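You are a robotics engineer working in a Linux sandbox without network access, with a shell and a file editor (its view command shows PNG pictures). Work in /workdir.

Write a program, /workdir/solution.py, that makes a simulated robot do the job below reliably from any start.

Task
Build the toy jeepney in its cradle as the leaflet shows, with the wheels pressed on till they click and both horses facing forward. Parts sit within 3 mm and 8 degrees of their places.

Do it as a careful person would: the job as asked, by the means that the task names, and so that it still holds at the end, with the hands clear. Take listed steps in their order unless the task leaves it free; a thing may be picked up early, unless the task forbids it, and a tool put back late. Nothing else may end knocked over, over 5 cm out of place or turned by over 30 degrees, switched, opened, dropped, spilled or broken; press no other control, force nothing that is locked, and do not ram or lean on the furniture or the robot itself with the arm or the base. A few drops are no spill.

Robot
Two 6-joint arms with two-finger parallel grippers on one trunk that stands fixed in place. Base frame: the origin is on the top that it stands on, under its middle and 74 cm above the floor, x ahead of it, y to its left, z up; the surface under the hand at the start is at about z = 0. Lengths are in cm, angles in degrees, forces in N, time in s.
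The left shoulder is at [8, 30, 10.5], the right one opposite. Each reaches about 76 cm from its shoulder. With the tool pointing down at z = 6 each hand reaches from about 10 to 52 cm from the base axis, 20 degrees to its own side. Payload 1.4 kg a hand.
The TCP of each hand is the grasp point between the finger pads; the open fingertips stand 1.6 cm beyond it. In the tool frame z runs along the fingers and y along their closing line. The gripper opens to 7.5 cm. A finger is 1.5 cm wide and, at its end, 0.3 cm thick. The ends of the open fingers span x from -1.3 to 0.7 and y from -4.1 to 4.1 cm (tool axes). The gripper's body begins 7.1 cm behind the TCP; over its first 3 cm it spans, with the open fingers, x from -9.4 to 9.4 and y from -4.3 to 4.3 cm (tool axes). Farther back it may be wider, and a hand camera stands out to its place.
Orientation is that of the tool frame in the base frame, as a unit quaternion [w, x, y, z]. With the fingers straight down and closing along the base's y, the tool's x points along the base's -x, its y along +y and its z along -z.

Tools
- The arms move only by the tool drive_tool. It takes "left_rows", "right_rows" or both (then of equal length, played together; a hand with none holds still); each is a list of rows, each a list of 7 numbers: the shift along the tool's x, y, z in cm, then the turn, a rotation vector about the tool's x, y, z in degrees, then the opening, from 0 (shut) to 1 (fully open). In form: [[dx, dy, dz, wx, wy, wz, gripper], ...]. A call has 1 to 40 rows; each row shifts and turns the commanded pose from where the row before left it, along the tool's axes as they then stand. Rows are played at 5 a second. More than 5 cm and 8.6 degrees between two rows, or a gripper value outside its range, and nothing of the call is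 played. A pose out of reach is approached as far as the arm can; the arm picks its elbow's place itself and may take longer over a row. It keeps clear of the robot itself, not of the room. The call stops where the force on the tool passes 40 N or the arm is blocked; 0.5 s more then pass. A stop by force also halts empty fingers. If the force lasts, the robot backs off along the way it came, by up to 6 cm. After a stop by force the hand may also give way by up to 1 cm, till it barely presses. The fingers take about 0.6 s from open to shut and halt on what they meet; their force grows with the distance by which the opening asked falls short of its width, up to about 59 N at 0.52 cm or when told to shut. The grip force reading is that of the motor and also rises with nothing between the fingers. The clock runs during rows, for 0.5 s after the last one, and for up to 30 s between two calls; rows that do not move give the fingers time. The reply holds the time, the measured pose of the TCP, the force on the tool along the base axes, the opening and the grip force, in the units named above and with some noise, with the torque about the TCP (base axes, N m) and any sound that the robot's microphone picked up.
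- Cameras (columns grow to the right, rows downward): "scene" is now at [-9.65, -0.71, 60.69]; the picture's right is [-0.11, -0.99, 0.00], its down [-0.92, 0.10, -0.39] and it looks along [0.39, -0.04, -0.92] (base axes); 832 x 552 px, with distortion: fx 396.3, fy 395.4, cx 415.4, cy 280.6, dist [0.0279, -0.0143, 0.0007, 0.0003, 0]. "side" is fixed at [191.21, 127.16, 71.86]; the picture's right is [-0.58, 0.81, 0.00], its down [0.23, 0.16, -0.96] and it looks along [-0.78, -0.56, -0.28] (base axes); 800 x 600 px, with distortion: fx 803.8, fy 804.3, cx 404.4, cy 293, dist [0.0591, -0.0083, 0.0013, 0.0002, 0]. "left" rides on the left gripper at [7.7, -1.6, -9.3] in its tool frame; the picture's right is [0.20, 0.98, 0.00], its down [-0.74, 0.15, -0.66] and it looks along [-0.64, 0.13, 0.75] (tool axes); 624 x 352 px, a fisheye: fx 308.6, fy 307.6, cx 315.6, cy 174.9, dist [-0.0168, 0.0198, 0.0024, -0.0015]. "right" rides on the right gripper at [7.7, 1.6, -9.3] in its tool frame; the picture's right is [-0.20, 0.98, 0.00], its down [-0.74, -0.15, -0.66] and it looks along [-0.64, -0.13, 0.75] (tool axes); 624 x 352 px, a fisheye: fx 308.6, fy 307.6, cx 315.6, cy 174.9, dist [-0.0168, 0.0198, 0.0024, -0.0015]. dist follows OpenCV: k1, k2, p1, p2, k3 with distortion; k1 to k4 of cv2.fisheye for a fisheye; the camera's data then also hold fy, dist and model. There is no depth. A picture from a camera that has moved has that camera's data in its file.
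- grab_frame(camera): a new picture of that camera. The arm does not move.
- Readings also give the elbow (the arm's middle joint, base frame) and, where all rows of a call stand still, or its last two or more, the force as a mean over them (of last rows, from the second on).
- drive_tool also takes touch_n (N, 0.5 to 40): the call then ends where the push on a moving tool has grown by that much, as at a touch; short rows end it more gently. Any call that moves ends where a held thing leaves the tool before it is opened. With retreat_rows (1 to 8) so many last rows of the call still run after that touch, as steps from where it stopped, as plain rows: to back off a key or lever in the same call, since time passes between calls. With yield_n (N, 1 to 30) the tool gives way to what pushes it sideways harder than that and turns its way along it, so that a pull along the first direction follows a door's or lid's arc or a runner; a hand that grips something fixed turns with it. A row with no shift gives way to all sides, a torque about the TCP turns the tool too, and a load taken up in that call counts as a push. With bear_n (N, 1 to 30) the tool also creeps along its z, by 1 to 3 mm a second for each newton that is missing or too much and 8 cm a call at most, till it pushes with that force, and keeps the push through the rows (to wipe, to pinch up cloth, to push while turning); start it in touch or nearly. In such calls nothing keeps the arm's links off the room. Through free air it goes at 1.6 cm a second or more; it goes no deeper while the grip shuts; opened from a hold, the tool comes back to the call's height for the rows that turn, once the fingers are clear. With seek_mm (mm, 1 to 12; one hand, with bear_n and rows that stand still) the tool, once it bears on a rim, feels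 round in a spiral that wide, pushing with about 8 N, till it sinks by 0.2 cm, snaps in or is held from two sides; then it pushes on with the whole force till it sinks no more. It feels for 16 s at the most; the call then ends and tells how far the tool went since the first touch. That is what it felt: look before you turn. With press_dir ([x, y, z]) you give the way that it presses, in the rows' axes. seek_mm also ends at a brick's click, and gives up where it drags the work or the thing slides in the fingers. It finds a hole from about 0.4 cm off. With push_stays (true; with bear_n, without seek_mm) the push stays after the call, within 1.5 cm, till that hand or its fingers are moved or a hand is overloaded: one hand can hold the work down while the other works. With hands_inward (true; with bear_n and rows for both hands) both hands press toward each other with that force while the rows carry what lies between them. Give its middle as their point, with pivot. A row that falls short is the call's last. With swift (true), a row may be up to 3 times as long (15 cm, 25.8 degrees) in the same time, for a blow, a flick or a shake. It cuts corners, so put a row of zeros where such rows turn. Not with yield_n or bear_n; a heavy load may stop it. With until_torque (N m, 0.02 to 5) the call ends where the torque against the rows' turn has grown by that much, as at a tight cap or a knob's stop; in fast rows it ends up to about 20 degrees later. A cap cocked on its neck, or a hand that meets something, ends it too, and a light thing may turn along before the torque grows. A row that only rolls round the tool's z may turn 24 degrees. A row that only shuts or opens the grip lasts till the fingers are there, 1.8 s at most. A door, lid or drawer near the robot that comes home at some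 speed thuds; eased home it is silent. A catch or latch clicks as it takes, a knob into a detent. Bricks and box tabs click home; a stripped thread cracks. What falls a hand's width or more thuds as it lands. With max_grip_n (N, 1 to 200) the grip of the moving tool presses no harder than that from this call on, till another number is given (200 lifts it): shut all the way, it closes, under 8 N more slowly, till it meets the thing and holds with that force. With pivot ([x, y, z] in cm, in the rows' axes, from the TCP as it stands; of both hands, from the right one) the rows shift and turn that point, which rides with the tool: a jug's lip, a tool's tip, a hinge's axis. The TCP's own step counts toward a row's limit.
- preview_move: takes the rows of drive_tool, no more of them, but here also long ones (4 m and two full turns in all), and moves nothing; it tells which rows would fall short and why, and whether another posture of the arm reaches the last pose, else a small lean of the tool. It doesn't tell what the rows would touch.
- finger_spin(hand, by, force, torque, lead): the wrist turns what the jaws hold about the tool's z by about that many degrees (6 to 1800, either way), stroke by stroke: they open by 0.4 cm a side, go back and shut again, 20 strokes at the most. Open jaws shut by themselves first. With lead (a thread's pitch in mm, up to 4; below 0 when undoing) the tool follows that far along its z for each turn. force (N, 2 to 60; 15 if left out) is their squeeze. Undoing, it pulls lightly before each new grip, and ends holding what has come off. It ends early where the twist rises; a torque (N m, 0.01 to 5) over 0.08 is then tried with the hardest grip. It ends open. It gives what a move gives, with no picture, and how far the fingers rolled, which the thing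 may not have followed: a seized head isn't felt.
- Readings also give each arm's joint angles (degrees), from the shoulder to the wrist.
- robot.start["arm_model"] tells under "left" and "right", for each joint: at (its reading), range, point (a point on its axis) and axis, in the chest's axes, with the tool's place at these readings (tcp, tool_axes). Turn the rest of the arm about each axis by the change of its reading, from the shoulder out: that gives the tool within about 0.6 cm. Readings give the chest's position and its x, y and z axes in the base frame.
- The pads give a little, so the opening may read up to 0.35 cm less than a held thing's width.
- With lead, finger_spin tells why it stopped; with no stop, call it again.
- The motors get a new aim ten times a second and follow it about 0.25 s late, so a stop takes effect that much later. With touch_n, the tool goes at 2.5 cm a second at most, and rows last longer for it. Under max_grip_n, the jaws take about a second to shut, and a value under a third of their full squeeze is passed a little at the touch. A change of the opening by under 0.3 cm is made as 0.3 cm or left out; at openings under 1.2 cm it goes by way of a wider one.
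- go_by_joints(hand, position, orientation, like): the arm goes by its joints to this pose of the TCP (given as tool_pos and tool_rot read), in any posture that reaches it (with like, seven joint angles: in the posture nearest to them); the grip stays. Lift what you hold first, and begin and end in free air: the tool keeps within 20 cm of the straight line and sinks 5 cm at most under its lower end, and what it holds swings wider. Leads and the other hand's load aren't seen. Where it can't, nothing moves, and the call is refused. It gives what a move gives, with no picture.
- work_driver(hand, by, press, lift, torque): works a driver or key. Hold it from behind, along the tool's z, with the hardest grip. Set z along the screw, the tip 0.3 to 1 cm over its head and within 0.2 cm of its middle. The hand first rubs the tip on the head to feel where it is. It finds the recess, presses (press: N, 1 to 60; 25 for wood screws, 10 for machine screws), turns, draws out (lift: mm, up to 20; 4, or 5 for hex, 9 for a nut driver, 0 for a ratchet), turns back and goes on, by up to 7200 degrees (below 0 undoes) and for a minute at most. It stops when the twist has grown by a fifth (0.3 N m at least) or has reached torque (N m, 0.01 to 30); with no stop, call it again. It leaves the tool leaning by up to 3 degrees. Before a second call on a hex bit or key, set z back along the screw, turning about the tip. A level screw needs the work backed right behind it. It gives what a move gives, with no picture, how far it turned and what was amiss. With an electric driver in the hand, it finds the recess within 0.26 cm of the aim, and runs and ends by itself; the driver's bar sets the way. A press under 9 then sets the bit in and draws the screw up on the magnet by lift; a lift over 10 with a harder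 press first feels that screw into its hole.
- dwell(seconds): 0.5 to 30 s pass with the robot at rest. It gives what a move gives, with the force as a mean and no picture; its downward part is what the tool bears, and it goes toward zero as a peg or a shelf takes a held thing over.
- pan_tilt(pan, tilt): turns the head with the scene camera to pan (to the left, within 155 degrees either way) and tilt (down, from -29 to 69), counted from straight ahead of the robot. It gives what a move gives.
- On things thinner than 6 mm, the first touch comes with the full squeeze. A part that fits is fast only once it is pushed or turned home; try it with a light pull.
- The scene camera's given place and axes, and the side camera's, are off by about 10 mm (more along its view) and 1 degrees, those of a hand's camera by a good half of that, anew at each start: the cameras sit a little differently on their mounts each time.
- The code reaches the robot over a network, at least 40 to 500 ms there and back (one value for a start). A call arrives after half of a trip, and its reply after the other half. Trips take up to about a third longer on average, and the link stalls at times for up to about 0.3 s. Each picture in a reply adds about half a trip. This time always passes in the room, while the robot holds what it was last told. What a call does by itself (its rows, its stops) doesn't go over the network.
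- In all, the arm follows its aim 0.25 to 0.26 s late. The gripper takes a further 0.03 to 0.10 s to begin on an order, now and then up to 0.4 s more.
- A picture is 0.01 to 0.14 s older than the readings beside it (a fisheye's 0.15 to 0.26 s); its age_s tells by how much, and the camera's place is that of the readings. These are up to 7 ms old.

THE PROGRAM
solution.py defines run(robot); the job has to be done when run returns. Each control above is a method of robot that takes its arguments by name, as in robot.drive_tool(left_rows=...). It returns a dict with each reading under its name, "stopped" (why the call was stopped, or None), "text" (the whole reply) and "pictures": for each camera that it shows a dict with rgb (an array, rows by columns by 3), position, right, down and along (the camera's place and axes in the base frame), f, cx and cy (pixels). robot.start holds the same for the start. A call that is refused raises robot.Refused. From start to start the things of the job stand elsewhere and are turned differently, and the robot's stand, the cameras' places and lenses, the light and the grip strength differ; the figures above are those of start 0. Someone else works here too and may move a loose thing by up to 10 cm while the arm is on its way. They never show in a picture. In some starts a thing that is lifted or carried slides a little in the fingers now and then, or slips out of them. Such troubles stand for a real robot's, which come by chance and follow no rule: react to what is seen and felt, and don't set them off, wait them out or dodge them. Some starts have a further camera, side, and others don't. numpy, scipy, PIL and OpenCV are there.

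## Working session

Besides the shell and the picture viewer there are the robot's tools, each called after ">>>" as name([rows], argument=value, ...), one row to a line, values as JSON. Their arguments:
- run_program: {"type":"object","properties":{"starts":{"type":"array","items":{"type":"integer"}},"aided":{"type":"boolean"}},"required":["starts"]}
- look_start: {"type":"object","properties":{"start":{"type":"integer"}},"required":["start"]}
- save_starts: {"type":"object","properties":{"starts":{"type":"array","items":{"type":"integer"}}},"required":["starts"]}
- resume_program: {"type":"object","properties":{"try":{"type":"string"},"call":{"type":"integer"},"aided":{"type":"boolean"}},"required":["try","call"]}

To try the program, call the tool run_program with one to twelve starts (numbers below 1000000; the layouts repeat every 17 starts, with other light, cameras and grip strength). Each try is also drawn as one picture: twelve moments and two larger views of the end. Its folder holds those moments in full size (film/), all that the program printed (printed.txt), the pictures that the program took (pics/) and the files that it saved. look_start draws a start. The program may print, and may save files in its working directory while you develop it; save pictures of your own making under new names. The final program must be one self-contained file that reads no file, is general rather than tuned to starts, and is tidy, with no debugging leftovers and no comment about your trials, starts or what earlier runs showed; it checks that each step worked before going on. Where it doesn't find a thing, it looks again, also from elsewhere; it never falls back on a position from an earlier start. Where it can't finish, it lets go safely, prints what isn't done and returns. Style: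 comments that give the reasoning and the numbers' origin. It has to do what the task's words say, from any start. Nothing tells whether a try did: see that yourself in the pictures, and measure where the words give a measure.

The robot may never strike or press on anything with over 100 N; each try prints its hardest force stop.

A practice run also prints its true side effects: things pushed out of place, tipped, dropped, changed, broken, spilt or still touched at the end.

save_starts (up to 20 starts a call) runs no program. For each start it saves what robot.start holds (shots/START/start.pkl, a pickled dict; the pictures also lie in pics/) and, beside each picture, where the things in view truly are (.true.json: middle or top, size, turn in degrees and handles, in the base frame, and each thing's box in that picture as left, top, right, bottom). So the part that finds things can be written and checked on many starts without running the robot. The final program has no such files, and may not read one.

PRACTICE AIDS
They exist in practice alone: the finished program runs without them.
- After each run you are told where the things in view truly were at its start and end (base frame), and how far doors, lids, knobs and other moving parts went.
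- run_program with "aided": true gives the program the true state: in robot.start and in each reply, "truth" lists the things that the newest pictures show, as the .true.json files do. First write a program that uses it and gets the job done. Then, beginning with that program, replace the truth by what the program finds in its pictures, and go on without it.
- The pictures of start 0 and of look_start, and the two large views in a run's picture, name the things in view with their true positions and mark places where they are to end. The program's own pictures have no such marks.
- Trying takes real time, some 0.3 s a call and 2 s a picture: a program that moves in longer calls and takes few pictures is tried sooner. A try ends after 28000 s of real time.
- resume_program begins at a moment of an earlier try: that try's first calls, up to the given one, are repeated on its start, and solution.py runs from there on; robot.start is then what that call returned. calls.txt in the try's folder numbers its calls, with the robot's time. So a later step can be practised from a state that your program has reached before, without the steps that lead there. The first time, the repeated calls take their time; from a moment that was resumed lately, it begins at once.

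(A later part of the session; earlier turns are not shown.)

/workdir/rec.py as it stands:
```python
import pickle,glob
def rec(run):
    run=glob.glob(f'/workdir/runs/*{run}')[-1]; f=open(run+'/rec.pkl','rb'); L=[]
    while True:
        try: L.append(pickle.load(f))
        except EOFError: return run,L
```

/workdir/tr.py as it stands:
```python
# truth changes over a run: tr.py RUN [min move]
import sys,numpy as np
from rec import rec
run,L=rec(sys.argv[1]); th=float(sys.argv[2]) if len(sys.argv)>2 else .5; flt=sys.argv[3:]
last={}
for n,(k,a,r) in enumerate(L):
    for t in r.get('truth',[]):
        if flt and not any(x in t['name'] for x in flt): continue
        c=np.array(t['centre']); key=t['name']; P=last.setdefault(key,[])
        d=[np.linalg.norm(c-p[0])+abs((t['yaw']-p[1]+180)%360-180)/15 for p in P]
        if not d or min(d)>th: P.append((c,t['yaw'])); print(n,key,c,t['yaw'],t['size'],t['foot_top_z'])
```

```bash
cd /workdir && export OMP_NUM_THREADS=1 && awk '$1>=57 && $1<=75' runs/012_start25/log.txt | cut -c1-200; python tr.py 012_start25 0.3 board horse | cut -c1-100 | head -24
```

```text
  57   96.5  12.8m   look hand 0.76/0.1/863, chassis 0.53/1.6/285, bonnet 0.75/0.9/988, right board 0.85/0.9/416, windscreen 0.62/2.6/345 || true -8.7 -0.1 6.8 yaw 0 err -0.21 0.07 0.03
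  57   96.5  12.8m   LEFT bonnet -0.07 0.00 0.04 | 0.1 -0.1 0.0
  57   96.5  12.8m    corners 0.03 0.05 0.03 0.05 0.09 0.09 0.09 0.09 0.07 0.00
  57   96.5  13.0m MOVE horse left cost 8.4 grip -1.56 0.00 3.23 | 0.0 140.0 0.0 skew 16 0 0 to bonnet
  58  112.0  13.9m l rows 16  lag -0.24 -0.06 0.18 | -0.4 -0.2 -0.8 F -10 3 -2 w 1.8  
  59  112.0  14.0m   look hand 0.76/0.5/851, left board 0.71/2.1/405, horse 0.56/1.3/54, bench 0.81/2.8/268 || true 13.2 22.3 2.6 yaw 91 err -0.20 0.41 -0.03
  60  114.3  14.2m l rows 2  lag -0.01 0.21 0.18 | -0.4 0.3 -0.2 F -9 3 -2 w 1.8  
  61  115.8  14.3m l rows 4  lag 0.22 -0.15 0.21 | -0.1 0.4 0.3 F -8 2 -2 w 1.8  
  62  115.8  14.3m   look hand 0.74/0.4/844, left board 0.72/1.6/453, horse 0.47/1.1/61, bench 0.76/0.9/333 || true 13.2 22.3 2.6 yaw 91 err -0.21 0.41 -0.03
  63  117.5  14.4m l rows 2  lag 0.25 -0.10 0.13 | 0.1 0.8 0.3 F -9 3 -1 w 1.8  
  64  119.2  14.5m l rows 5  lag 0.11 0.01 0.18 | 0.1 0.5 0.2 F -8 2 -1 w 1.8  
  65  120.4  14.7m l rows 2  lag 0.13 -0.02 0.11 | -0.2 1.0 0.2 F 8 -3 4 w 0.51  
  65  120.4  14.7m   gripped 0.51 of 0.58 off 0.12 -0.03 0.03 | 0.2 -0.2 0.2
  66  121.4  14.8m l rows 2  lag -0.02 0.05 0.04 | -0.2 0.2 0.1 F 7 -2 4 w 0.51  
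  67  122.8  15.0m l rows 4  lag 0.08 0.12 0.08 | 0.0 0.1 0.1 F -7 1 -1 w 0.51  
  68  122.8  15.1m   look hand 0.70/0.6/625, horse 0.42/0.4/42, left board! 0.55/7.1/426, bench! 0.29/0.8/567 || true 13.6 22.5 4.3 yaw 81 err -0.21 0.31 -0.02
  69  127.8  15.5m l rows 14  lag -0.08 0.34 0.21 | 0.5 -0.3 0.2 F 2 -1 1 w 0.51  
  70  127.8  15.7m   look hand 0.82/0.5/615, horse 0.45/1.1/54, chassis 0.66/0.7/62, bonnet 0.78/0.8/644, right board 0.78/0.5/287, windscreen 0.51/1.5/226 || true -10.9 1.3 12.8 yaw 1 err -0.00 0.01 
  71  130.3  15.9m l rows 5  lag -0.08 0.14 0.28 | 0.2 -0.6 0.2 F 0 1 3 w 0.51  
  72  130.3  16.0m   look hand 0.80/0.4/601, horse 0.38/0.7/47, chassis 0.59/0.8/115, bonnet 0.78/0.9/839, right board 0.78/0.7/313, windscreen 0.62/1.5/176 || true -10.8 1.8 11.0 yaw 0 err 0.07 -0.00
  73  132.2  16.1m l rows 2  lag -0.20 0.07 0.19 | 0.4 -0.7 -0.1 F 3 0 1 w 0.51  
  74  133.3  16.2m l rows 2  lag -0.26 0.07 0.07 | 0.5 -0.6 -0.0 F -1 -0 0 w 0.51  
  75  134.3  16.4m l rows 2  lag -0.14 -0.03 0.03 | 0.6 -0.3 0.0 F -1 -0 -2 w 0.51  
  75  134.3  16.4m   hover 0.12 0.11 1.15 | 0.1 -0.3 0.2 in hand 0.65 0.00 3.49 | -0.2 -139.5 0.6
0 toy horse [68.3 19.9  2.6] 46.0 [3.0, 0.8, 3.6] [0.8, 4.4]
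0 toy horse [30.4 -9.   2.6] -146.0 [3.0, 0.8, 3.6] [0.8, 4.4]
0 parts board [58.1 23.1  0.8] -134.0 [13.0, 25.0, 1.5] [0.0, 1.5]
2 parts board [29.   1.5  0.8] -146.0 [13.0, 25.0, 1.5] [0.0, 1.5]
65 toy horse [68.6 19.7  2.7] 36.0 [3.0, 0.8, 3.6] [0.8, 4.5]
65 parts board [59.4 24.4  0.8] -144.0 [13.0, 25.0, 1.5] [0.0, 1.5]
67 toy horse [68.7 19.7  4.3] 36.0 [3.0, 0.8, 3.6] [2.4, 6.2]
69 toy horse [36.4 22.  12.8] -44.0 [3.0, 0.8, 3.6] [11.0, 14.6]
71 toy horse [36.8 22.3 11.1] -45.0 [3.0, 0.8, 3.6] [9.2, 12.9]
73 toy horse [36.8 22.2 10.8] -45.0 [3.0, 0.8, 3.6] [9.0, 12.6]
76 toy horse [36.7 22.1 10.3] -45.0 [3.0, 0.8, 3.6] [8.4, 12.1]
77 toy horse [36.7 22.1 10. ] -46.0 [3.0, 0.8, 3.6] [8.2, 11.8]
98 toy horse [30.5 -9.2  2.7] -145.0 [3.0, 0.8, 3.6] [0.9, 4.5]
99 toy horse [30.6 -9.2  4. ] -145.0 [3.0, 0.8, 3.6] [2.2, 5.8]
101 toy horse [34.3 20.1 12.7] -45.0 [3.0, 0.8, 3.6] [10.8, 14.5]
103 toy horse [34.3 19.9 11.2] -45.0 [3.0, 0.8, 3.6] [9.4, 13.1]
105 toy horse [34.4 19.8 10.9] -45.0 [3.0, 0.8, 3.6] [9.0, 12.7]
107 toy horse [34.4 19.9 10.5] -45.0 [3.0, 0.8, 3.6] [8.7, 12.4]
108 toy horse [34.4 19.8 10.1] -45.0 [3.0, 0.8, 3.6] [8.3, 12.0]
144 parts board [61.8 25.3  0.8] -135.0 [13.0, 25.0, 1.5] [0.0, 1.5]
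```

```bash
cd /workdir; wc -l src/*.py; cat solution.py; cat devrun.py
```

```text
   170 src/a_geom.py
   134 src/b_kit.py
   267 src/c_vision.py
    75 src/d_arm.py
   180 src/e_belief.py
   196 src/f_world.py
   139 src/g_plan.py
   142 src/h_arm.py
    99 src/i_grips.py
   197 src/j_planner.py
   227 src/k_scout.py
   306 src/l_builder.py
  2132 total
import sys,os; sys.path.insert(0,'/workdir')
os.environ['OMP_NUM_THREADS']=os.environ['OPENBLAS_NUM_THREADS']='1'
import devrun,load
from devrun import *
cv2.setNumThreads(1)
A=list(range(14))
PLAN={19:[4,5,7,12,13],20:[4,5,7,13,12],37:[7,13,4,5],22:[7,6,8,9,10,11],26:[7,4,5,12,13],30:[4,5,8,9,10,11],31:[4,5,6,7,12,13],33:[4,5,7,13],21:[6,8,9,10,11,4],25:[6,7,13,12,8,9],18:A[4:],17:[6,8,9,10,11]}
def run(robot):
    k=int(os.getcwd().split('start')[-1].split('_')[0])
    if k==37: load.SKEW_IN_SLOT=0
    if k in(17,21):
        rel=Builder.release
        def release(B,arm,seat):
            if arm.load.kind=='roof' and seat.holder is not None:
                for dx in(0,.5,1,0,-.5,-1,0):
                    arm.glide(seat_pose(seat)@shift(dx,0,.08)@inv(arm.load.local),.25); devrun.log('ROOFX',dx); hook('seated',B,arm,seat); B.look(arm,arm.load)
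            return rel(B,arm,seat)
        Builder.release=release
    main(robot,PLAN.get(k,A),45)
"""Development harness: logging, overlays, checkpoints."""
import load,pickle,time,os,traceback
from load import *
class Rec:
    def __init__(s,robot): s.r=robot; s.start=robot.start; s.Refused=robot.Refused; s.n=0; s.t0=time.time(); s.limit=1e18; s.truth={}; s.clock=0; s.f=open('rec.pkl','wb'); s.note(robot.start); pickle.dump(('start',None,robot.start),s.f)
    def note(s,r):
        s.clock=r.get('clock',s.clock)
        if 'truth' in r: s.truth=r['truth']
    def __getattr__(s,k):
        if k.startswith('__'): raise AttributeError(k)
        def call(**a):
            if time.time()>s.limit or os.path.exists('/workdir/STOP'): raise TimeUp
            r=getattr(s.r,k)(**a); s.n+=1; s.note(r); pickle.dump((k,a,r),s.f); s.f.flush(); return r
        return call
LOG=None; R=None
def log(*a): print(*a,file=LOG,flush=True)
def f(v,n=2): return ' '.join(f'{x:.{n}f}' for x in np.ravel(v))
def fT(T): d=untwist(T); return f(d[:3])+' | '+f(d[3:]/DEG,1)
TRK=[]
def vs_truth(B,things):
    """believed minus true middle, in the chassis frame"""
    ch=[t for t in R.truth if 'chassis' in t['name']]
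    if ch: R.ch=ch[0]
    if not things or 'ch' not in R.__dict__: return ''
    C=flat(*R.ch['centre'][:2],R.ch['yaw']*DEG); th=things[0]; c=[t for t in R.truth if NAMES.get(t['name'])==th.kind]
    if not c or not th.known: return ''
    p=apply(inv(B.chassis.pose)@th.pose,th.shape.centre)-(B.chassis.shape.centre[0],0,0); t=min(c,key=lambda t:np.linalg.norm(apply(inv(C),t['centre'])-p))
    return '|| true '+f(apply(inv(C),t['centre']),1)+f" yaw {t['yaw']-R.ch['yaw']:.0f} err "+f(p-apply(inv(C),t['centre']))+('' if R.ch['centre'][2]==3.8 else f" CHASSIS z {R.ch['centre'][2]}")
def hook(what,*a):
    t=f'{R.n:4d} {R.clock:6.1f} {(time.time()-R.t0)/60:5.1f}m'
    if what=='play':
        arm,rows,o=a; r=arm.reply; n=arm.name; extra=[l for l in r['text'].split('\n') if not l.startswith(('left','right','clock','chest','head','truth'))]
        log(t,n[0],f'rows {len(rows)}',{k:v for k,v in o.items() if k!='press_dir'} or '','lag',fT(inv(arm.reading)@arm.command),'F',f(r[n+'_ft_force'],0),'w',arm.width,r['stopped'] or '',' '.join(extra)[:300])
    elif what=='track':
        W,shot,th,m,found=a
        if m.length: TRK.append(f"{getattr(th,'kind','hand')}{'' if found else '!'} {m.score:.2f}/{m.surprise:.1f}/{m.length:.0f}")
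    elif what=='look':
        B,shot,things,found=a; log(t,'  look',', '.join(TRK),vs_truth(B,things)); TRK.clear()
        pickle.dump((shot.view.image.clip(0,255).astype(np.uint8),shot.hand.lens,[(sh.solids,T) for sh,T in B.world.scene(shot.hand)]),open(f'o{R.n:04d}.pkl','wb'))
    elif what=='fit':
        W,shot,th,m,place=a; log(t,'  fit',th.kind,f(m.lying[:2,3],0),f'{yaw_of(m.lying)/DEG:.0f} {m.score:.2f}/{m.evidence:.1f}')
    elif what=='move':
        B,m=a; TRK.clear(); log(t,'MOVE',m.part.kind,m.hand.name,f'cost {m.cost:.1f}','grip',fT(m.grip),'skew',f(rotvec(m.skew[:3,:3])/DEG,0),'to',getattr(m.seat and m.seat.holder,'kind','table'))
    elif what=='gripped':
        B,arm,m=a; log(t,'  gripped',arm.width,'of',m.width,'off',fT(inv(m.part.pose@m.grip@m.skew)@arm.hand.pose))
    elif what in('seated','hover'):
        B,arm,seat=a; log(t,'  '+what,fT(inv(seat_pose(seat))@arm.load.pose),'in hand',fT(arm.load.local))
    elif what=='left':
        B,part,seat=a; log(t,'  LEFT',part.kind,fT(inv(seat_pose(seat))@part.pose))
    else: log(t,'  ',what,*[x if isinstance(x,(str,int)) else f(x) for x in a if isinstance(x,(str,int,float,np.ndarray))])
def begin(robot):
    global LOG,R
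    LOG=open('log.txt','w'); R=Rec(robot); TR['hook']=hook; return R
def save(B,name):
    for a in B.arms.values(): a.robot=None; a.reply={k:v for k,v in a.reply.items() if k not in('pictures','truth')}
    pickle.dump((B,R.n),open(f'ck_{name}.pkl','wb')); log('CHECKPOINT',name,'call',R.n)
    for a in B.arms.values(): a.robot=R
def restore(path):
    B,R.n=pickle.load(open(path,'rb'))
    for a in B.arms.values(): a.robot=R
    return B
class TimeUp(BaseException): pass
def main(robot,order=None,minutes=1e9):
    R=begin(robot); R.limit=time.time()+60*minutes
    try:
        B=Builder(R); B.survey(); steps=B.steps()
        for k in order or range(len(steps)):
            part,seat=steps[k]; save(B,k)
            try: B.mount(part,seat)
            except Exception as e:
                log(traceback.format_exc()); print(k,part.kind,repr(e))
                if not isinstance(e,Setback) or any(a.load for a in B.arms.values()): break
    except TimeUp: print('time up')
    log('END real',time.time()-R.t0,'cpu',time.process_time())
_route=Space.route
def _dbg(S,a,b,*x):
    r=_route(S,a,b,*x)
    if r is None:
        log('NOWAY',S.hand.name,a/DEG,b/DEG,'clear',S.clearance(np.array([a,b])),'room',S.hand.links.room(np.array([a,b]))/DEG,'\n exits',S.clearance(np.array(S.exits(a))),S.clearance(np.array(S.exits(b))),S.hand.pose_at(a)[:3,3],S.hand.pose_at(b)[:3,3])
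        c,rad=arm_balls(S.hand,np.array([a,b]),S.width,S.load)
        for sh,T in S.bodies:
            g=[gaps(x,rad,[(sh,T)]) for x in c]
            if min(map(min,g))<1: log('   near',[k for k,v in SHAPES.items() if v is sh],[f'{x.min():.2f} ball {x.argmin()}/{len(x)}' for x in g])
    return r
Space.route=_dbg
```

```bash
cd /workdir; cat src/a_geom.py src/b_kit.py
```

```text
import collections
import functools
import itertools

import cv2
import numpy as np
from scipy.ndimage import minimum_filter
from scipy.sparse.csgraph import dijkstra
from scipy.spatial import cKDTree
from scipy.spatial.transform import Rotation

# ----------------------------------------------------------------------------------------------
# Poses are 4 x 4 matrices; lengths are in cm and angles in radians unless a name says degrees.
# ----------------------------------------------------------------------------------------------
DEG = np.pi / 180
UP = np.array([0.0, 0.0, 1.0])


def rot(v):
    return cv2.Rodrigues(np.asarray(v, float))[0]


def rotvec(R):
    return Rotation.from_matrix(R).as_rotvec()


def pose(R=None, p=(0, 0, 0)):
    T = np.eye(4)
    if R is not None:
        T[:3, :3] = R
    T[:3, 3] = p
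    return T


def shift(x, y=None, z=None):
    return pose(None, x if y is None else (x, y, z))


def flat(x, y, yaw, z=0.0):
    return pose(rot([0, 0, yaw]), (x, y, z))


def inv(T):
    return pose(T[:3, :3].T, -T[:3, :3].T @ T[:3, 3])


def apply(T, P):
    return np.asarray(P) @ T[:3, :3].T + T[:3, 3]


def twist(d):
    """The pose for a small step d = (shift, rotation vector)."""
    return pose(rot(d[3:]), d[:3])


def untwist(T):
    return np.r_[T[:3, 3], rotvec(T[:3, :3])]


def adjoint(T):
    """Turns a small step in T's own axes into the same step in the axes that T is given in."""
    R = T[:3, :3]
    return np.block([[R, np.cross(T[:3, 3], R.T).T], [np.zeros((3, 3)), R]])


def yaw_of(T):
    return np.arctan2(T[1, 0] - T[0, 1], T[0, 0] + T[1, 1])


def unit(v):
    return v / (np.linalg.norm(v, axis=-1, keepdims=True) + 1e-12)


# ----------------------------------------------------------------------------------------------
# Shapes: every thing is a union of convex solids, each with a colour class.
# ----------------------------------------------------------------------------------------------
TABLE, BLACK, CHROME, WOOD, RED, YELLOW, BLUE, GREEN, ANY, FINGER, PAPER, LIGHT, CREAM = range(13)


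def prism(outline, axis, lo, hi, colour, far=None, smooth=False):
    """An outline in the two other axes, drawn out along `axis`; `far` is its shape at `hi`."""
    rings = [np.insert(np.array(o, float), axis, v, axis=1)
             for o, v in ((outline, lo), (outline if far is None else far, hi))]
    return rings[0], rings[1], colour, smooth


def box(x0, x1, y0, y1, z0, z1, colour):
    return prism([(x0, y0), (x1, y0), (x1, y1), (x0, y1)], 2, z0, z1, colour)


def rod(centre, radius, axis, lo, hi, colour, far=None, sides=12):
    a = (np.arange(sides) + 0.5) * 2 * np.pi / sides
    ring = np.c_[np.cos(a), np.sin(a)] / np.sqrt(np.cos(np.pi / sides))
    return prism(centre + radius * ring, axis, lo, hi, colour,
                 centre + (far or radius) * ring, smooth=True)


def socket(x, y, half_x, half_y, wall, z0, z1, colour):
    """Four walls round an opening of the given half sizes."""
    X, Y = half_x + wall, half_y + wall
    return [box(x - X, x + X, y + s * half_y, y + s * Y, z0, z1, colour) for s in (-1, 1)] + \
           [box(x + s * half_x, x + s * X, y - half_y, y + half_y, z0, z1, colour) for s in (-1, 1)]


def moved(solids, T):
    return [(apply(T, a), apply(T, b), *rest) for a, b, *rest in solids]


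class Shape:
    """The faces of some solids, for casting rays, and their edges, for matching with pictures."""

    def __init__(self, solids):
        self.solids = solids
        normals, offsets, colours, first, edges = [], [], [], [], []
        for index, (a, b, colour, smooth) in enumerate(solids):
            n, k = len(a), sum(map(len, normals))
            a1, b1 = np.roll(a, -1, 0), np.roll(b, -1, 0)
            N = unit(np.vstack([np.cross(b1 - a, b - a1), np.cross(a, a1).sum(0), np.cross(b, b1).sum(0)]))
            on = np.vstack([(a + a1 + b + b1) / 4, a.mean(0), b.mean(0)])
            N *= np.sign(((on - (a + b).mean(0) / 2) * N).sum(1))[:, None]
            normals.append(N)
            offsets.append((N * on).sum(1))
            colours += [colour] * (n + 2)
            first.append(k)
            for i in range(n):
                edges += [(a[i], a1[i], k + i, k + n, False, index), (b[i], b1[i], k + i, k + n + 1, False, index),
                          (a[i], b[i], k + i, k + (i - 1) % n, smooth, index)]
        self.normal, self.offset = np.vstack(normals), np.concatenate(offsets)
        self.colour, self.first = np.array(colours), np.array(first + [len(colours)])
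        self.a, self.b, self.face1, self.face2, self.smooth, self.owner = map(np.array, zip(*edges))
        corners = [np.vstack(s[:2]) for s in solids]
        self.lo, self.hi = np.array([c.min(0) for c in corners]), np.array([c.max(0) for c in corners])
        self.centre = (self.lo.min(0) + self.hi.max(0)) / 2
        self.radius = np.linalg.norm(self.hi.max(0) - self.centre)

    def cast(self, eye, rays):
        """Distance to the first face that each unit ray meets (inf for none), and that face."""
        depth, face = np.full(len(rays), np.inf), np.zeros(len(rays), int)
        step = 1 / (rays.T + 1e-12)
        near, far = np.zeros((len(self.lo), len(rays))), np.inf
        for k in range(3):
            t0, t1 = np.outer(self.lo[:, k] - eye[k], step[k]), np.outer(self.hi[:, k] - eye[k], step[k])
            near, far = np.maximum(near, np.minimum(t0, t1)), np.minimum(far, np.maximum(t0, t1))
        in_bounds = near <= far
        for s in np.flatnonzero(in_bounds.any(1)):
            i, f = np.flatnonzero(in_bounds[s]), slice(self.first[s], self.first[s + 1])
            slope = rays[i] @ self.normal[f].T + 1e-12
            t = (self.offset[f] - self.normal[f] @ eye) / slope
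            entries = np.where(slope < 0, t, -np.inf)
            entry = entries.max(1)
            hit = (entry < np.where(slope > 0, t, np.inf).min(1)) & (entry > 0) & (entry < depth[i])
            depth[i[hit]], face[i[hit]] = entry[hit], entries[hit].argmax(1) + self.first[s]
        return depth, face

    def distance(self, P):
        """Distance of points from the shape: exact for boxes, else it errs on the small side."""
        to_faces = np.maximum.reduceat(P @ self.normal.T - self.offset, self.first[:-1], axis=1)
        to_box = sum(np.maximum(np.abs(P[:, k, None] - (lo + hi) / 2) - (hi - lo) / 2, 0) ** 2
                     for k, (lo, hi) in enumerate(zip(self.lo.T, self.hi.T)))
        return np.where(to_faces > 0, np.maximum(to_faces, np.sqrt(to_box)), to_faces).min(1)

    def skin(self):
        """Points along all edges, about a centimetre apart."""
        spacing = 1.2
        counts = np.ceil(np.linalg.norm(self.b - self.a, axis=1) / spacing).astype(int) + 1
        P = np.vstack([np.linspace(a, b, n) for a, b, n in zip(self.a, self.b, counts)])
        cells = np.rint(P / (0.7 * spacing))
        outer_first = np.argsort(-np.linalg.norm(P - self.centre, axis=1))
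        return P[outer_first][np.unique(cells[outer_first], axis=0, return_index=True)[1]]


# ----------------------------------------------------------------------------------------------
# The kit, as measured from close pictures. Each part's frame has the jeepney's front towards -x
# and z = 0 at its underside; a wheel's origin is its middle, with the hub towards +y.
# ----------------------------------------------------------------------------------------------
SIDES = (-1, 1)
DECK, RAIL_TOP, WALL = 4.78, 5.52, 0.22
AXLES_X, AXLE_Z, AXLE_TIP, COLLAR = (-8.9, 7.1), 3.0, 5.4, 4.33
BOARD_TOP = 0.8


def chassis_solids():
    solids = [box(-12.5, 12.33, -4.21, 4.21, 3.7, DECK, BLACK),
              box(-13.31, -12.76, -4.4, 4.4, 3.41, 4.46, CHROME),      # bumper
              box(12.33, 13.41, -1.7, 1.7, 3.75, 3.95, CHROME),        # rear step
              box(-11.55, 11.37, -2.6, 2.6, 0, 1.94, WOOD),            # cradle
              box(-11.55, 11.37, -2.6, 2.6, 1.94, 3.7, ANY)]
    solids += socket(-4.41, 0, 0.48, 3.18, WALL, DECK, RAIL_TOP, CHROME)
    for s in SIDES:
        solids += socket(4.2, s * 3.54, 7.63, 0.47, WALL, DECK, RAIL_TOP, CHROME)
        for x in AXLES_X:
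            solids += [box(x - 0.75, x + 0.75, s * 2.6, s * 4.2, 2.25, 3.7, BLACK),
                       rod((x, AXLE_Z), 0.59, 1, s * 4.2, s * COLLAR, CHROME),
                       rod((x, AXLE_Z), 0.28, 1, s * COLLAR, s * AXLE_TIP, CHROME, 0.24, 8)]
    for peg in [(2.2, 1.95), (2.2, -1.95), (9.2, 1.95), (9.2, -1.95), (-10.6, 0), (-6.8, 0)]:
        solids += [rod(peg, 0.29, 2, DECK, 5.39, WOOD, sides=10), rod(peg, 0.29, 2, 5.39, 5.62, WOOD, 0.18, 10)]
    return solids


def board_slots(side):
    """Kind, place and half opening of the slots in the parts board on that side of the chassis."""
    def slot(kind, x, y, degrees, z, half):
        return kind, flat(x, side * y, degrees * DEG, z), half
    hub_out = 0 if side > 0 else 180
    return [slot("wheel", -8.5, -4.0, hub_out, 3.0, (1.76, 0.84)), slot("wheel", 0, -4.0, hub_out, 3.0, (1.76, 0.84)),
            slot("panel", -4.0, 4.0, 0, BOARD_TOP, (7.66, 0.49)),
            slot("horse", 9.55, 4.8, 90 * side, BOARD_TOP, (0.48, 1.04)),
            slot("windscreen", 9.5, -3.0, 0, BOARD_TOP, (0.5, 3.2))]


def board_solids(side):
    solids = [box(-12.42, 12.42, -6.43, 6.43, 0, BOARD_TOP, WOOD)]
    for _, T, half in board_slots(side):
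        solids += socket(*T[:2, 3], *half, WALL, BOARD_TOP, 1.52, WOOD)
    return solids


def bonnet_solids():
    solids = [box(-3.47, 3.57, -2.73, 2.73, 0, 3.31, RED), box(-3.63, -3.47, -1.49, 1.49, 0.53, 2.9, ANY)]
    for s in SIDES:
        solids += [box(-2.86, 2.71, s * 2.73, s * 5.59, 0.78, 1.02, YELLOW),
                   rod((s * 2.16, 2.2), 0.47, 0, -3.75, -3.47, CHROME)]
        solids += socket(-1.79, s * 1.6, 1.02, 0.51, 0.2, 3.31, 4.02, CHROME)
    return solids


def roof_solids():
    solids = [box(-8.94, 8.94, -4.28, 4.28, 0.54, 1.16, BLUE), box(-2.61, 5.26, -1.93, 1.93, 1.16, 2.9, WOOD)]
    solids += [box(x - 0.13, x + 0.13, -1.95, 1.95, 1.16, 2.92, BLACK) for x in (-0.9, 3.53)]
    solids += socket(-7.25, 0, 0.48, 2.8, WALL, 1.16, 1.76, CHROME)
    for s in SIDES:
        solids += [box(-8.59, 9.0, s * 4.04, s * 4.29, 0, 0.54, YELLOW),
                   box(-5.65, 8.29, s * 3.84, s * 4.15, 1.16, 1.63, CHROME)]
    return solids


def panel_solids():
    bands = [(0, 0.8, ANY), (0.8, 2.23, RED), (2.23, 2.55, YELLOW), (2.55, 3.18, CHROME), (5.47, 6.17, YELLOW)]
    return [box(-7.46, 7.46, -0.33, 0.33, *band) for band in bands] + \
           [box(x - 0.25, x + 0.25, -0.33, 0.33, 3.18, 5.47, CHROME) for x in (-7.21, -3.6, 0, 3.6, 7.21)]


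def windscreen_solids():
    return [box(-0.33, 0.33, -3.03, 3.03, 0, 3.61, RED), box(-0.33, 0.33, -3.03, 3.03, 5.65, 6.15, RED),
            box(-0.1, 0.1, -2.7, 2.7, 3.61, 5.65, ANY)] + \
           [box(-0.33, 0.33, y - 0.18, y + 0.18, 3.61, 5.65, CHROME) for y in (-2.85, 0, 2.85)]


def wheel_solids():
    shoulders = [rod((0, 0), 2.18, 1, s * 0.5, s * 0.67, BLACK, 1.92, 24) for s in SIDES]
    return [rod((0, 0), 2.18, 1, -0.5, 0.5, BLACK, sides=24), *shoulders,
            rod((0, 0), 1.33, 1, 0.67, 0.7, YELLOW, sides=16), rod((0, 0), 0.79, 1, 0.7, 0.73, CHROME)]


def horse_solids():
    outlines = [[(-1.05, 0.55), (-0.6, 0.55), (-0.6, 1.4), (-1.05, 1.4)],      # forelegs
                [(0.5, 0.55), (0.9, 0.55), (0.9, 1.4), (0.5, 1.4)],            # hind legs
                [(-1.05, 1.4), (0.9, 1.4), (0.9, 2.35), (-1.05, 2.35)],        # body
                [(-1.05, 2.35), (-0.3, 2.35), (-0.9, 3.52), (-1.12, 2.8)],     # neck
                [(-1.7, 2.9), (-1.45, 2.6), (-1.12, 2.8), (-0.9, 3.52)],       # head
                [(0.9, 1.8), (1.38, 1.25), (1.42, 1.55), (0.9, 2.25)]]         # tail
    return [box(-0.9, 0.9, -0.38, 0.38, 0, 0.55, CHROME)] + [prism(o, 1, -0.29, 0.29, CHROME) for o in outlines]


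SHAPES = {kind: Shape(solids) for kind, solids in {
    "chassis": chassis_solids(), "left board": board_solids(1), "right board": board_solids(-1),
    "bonnet": bonnet_solids(), "roof": roof_solids(), "panel": panel_solids(),
    "windscreen": windscreen_solids(), "horse": horse_solids(), "wheel": wheel_solids(),
    "bench": [box(-4.97, 4.97, -0.78, 0.78, 0, 1.23, WOOD), box(-4.91, 4.91, -0.74, 0.74, 1.23, 2.12, GREEN)],
    "sign": [box(-0.33, 0.33, -2.56, 2.56, 0, 2.59, CREAM)],
    "leaflet": [prism([(-9.65, 0), (9.65, 0), (5.6, 26.5), (5.3, 26.5)], 1, -21, 21, PAPER)],
}.items()}


def resting(kind, degrees):
    """The pose of a part that lies on the table over the origin, turned by this rotation vector."""
    shape, R = SHAPES[kind], rot(np.array(degrees) * DEG)
    middle = R @ shape.centre
    return pose(R, (-middle[0], -middle[1], -(shape.a @ R[2]).min()))


# The robot's own bodies that show in pictures: the fingers' slides, an arm's foot, the head's pole.
SLIDES = Shape([box(-9.0, 0.6, -4.5, 4.5, -9.0, -6.2, FINGER)])
FOOT = Shape([box(-3.8, 3.8, -10.2, 10.2, 0, 0.6, FINGER), rod((0, 0), 5.2, 2, 0.6, 14, FINGER)])
POLE = Shape([rod((0, 0), 4.6, 2, 0, 4.5, ANY), rod((0, 0), 3.4, 2, 4.5, 11, FINGER),
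              prism([(-3, -2), (1.5, -2), (1.5, 2), (-3, 2)], 2, 11, 66, FINGER,
                    [(-17, -2), (-12, -2), (-12, 2), (-17, 2)])])


OPEN = 7.5
PAD = np.array([-0.1, 0, 0.9])      # the point between the pads, near their tips, that goes on a part


def hand_shape(width):
    """Both fingers in the tool frame: wedges with a straight front edge at +x."""
    sections = [(1.6, -0.68, 0, 0.29), (-1.04, -2.92, 0.06, 0.73), (-4.7, -6.25, 0.3, 2.25), (-6.6, -8.6, 0.3, 2.6)]
    solids = []
    for s in SIDES:
        rings = [[(x, s * (width / 2 + y)) for x, y in ((0.54, inner), (0.54, outer), (back, outer), (back, inner))]
                 for _, back, inner, outer in sections]
        solids += [prism(rings[k], 2, sections[k][0], sections[k + 1][0], FINGER, rings[k + 1]) for k in range(3)]
    return Shape(solids)
```

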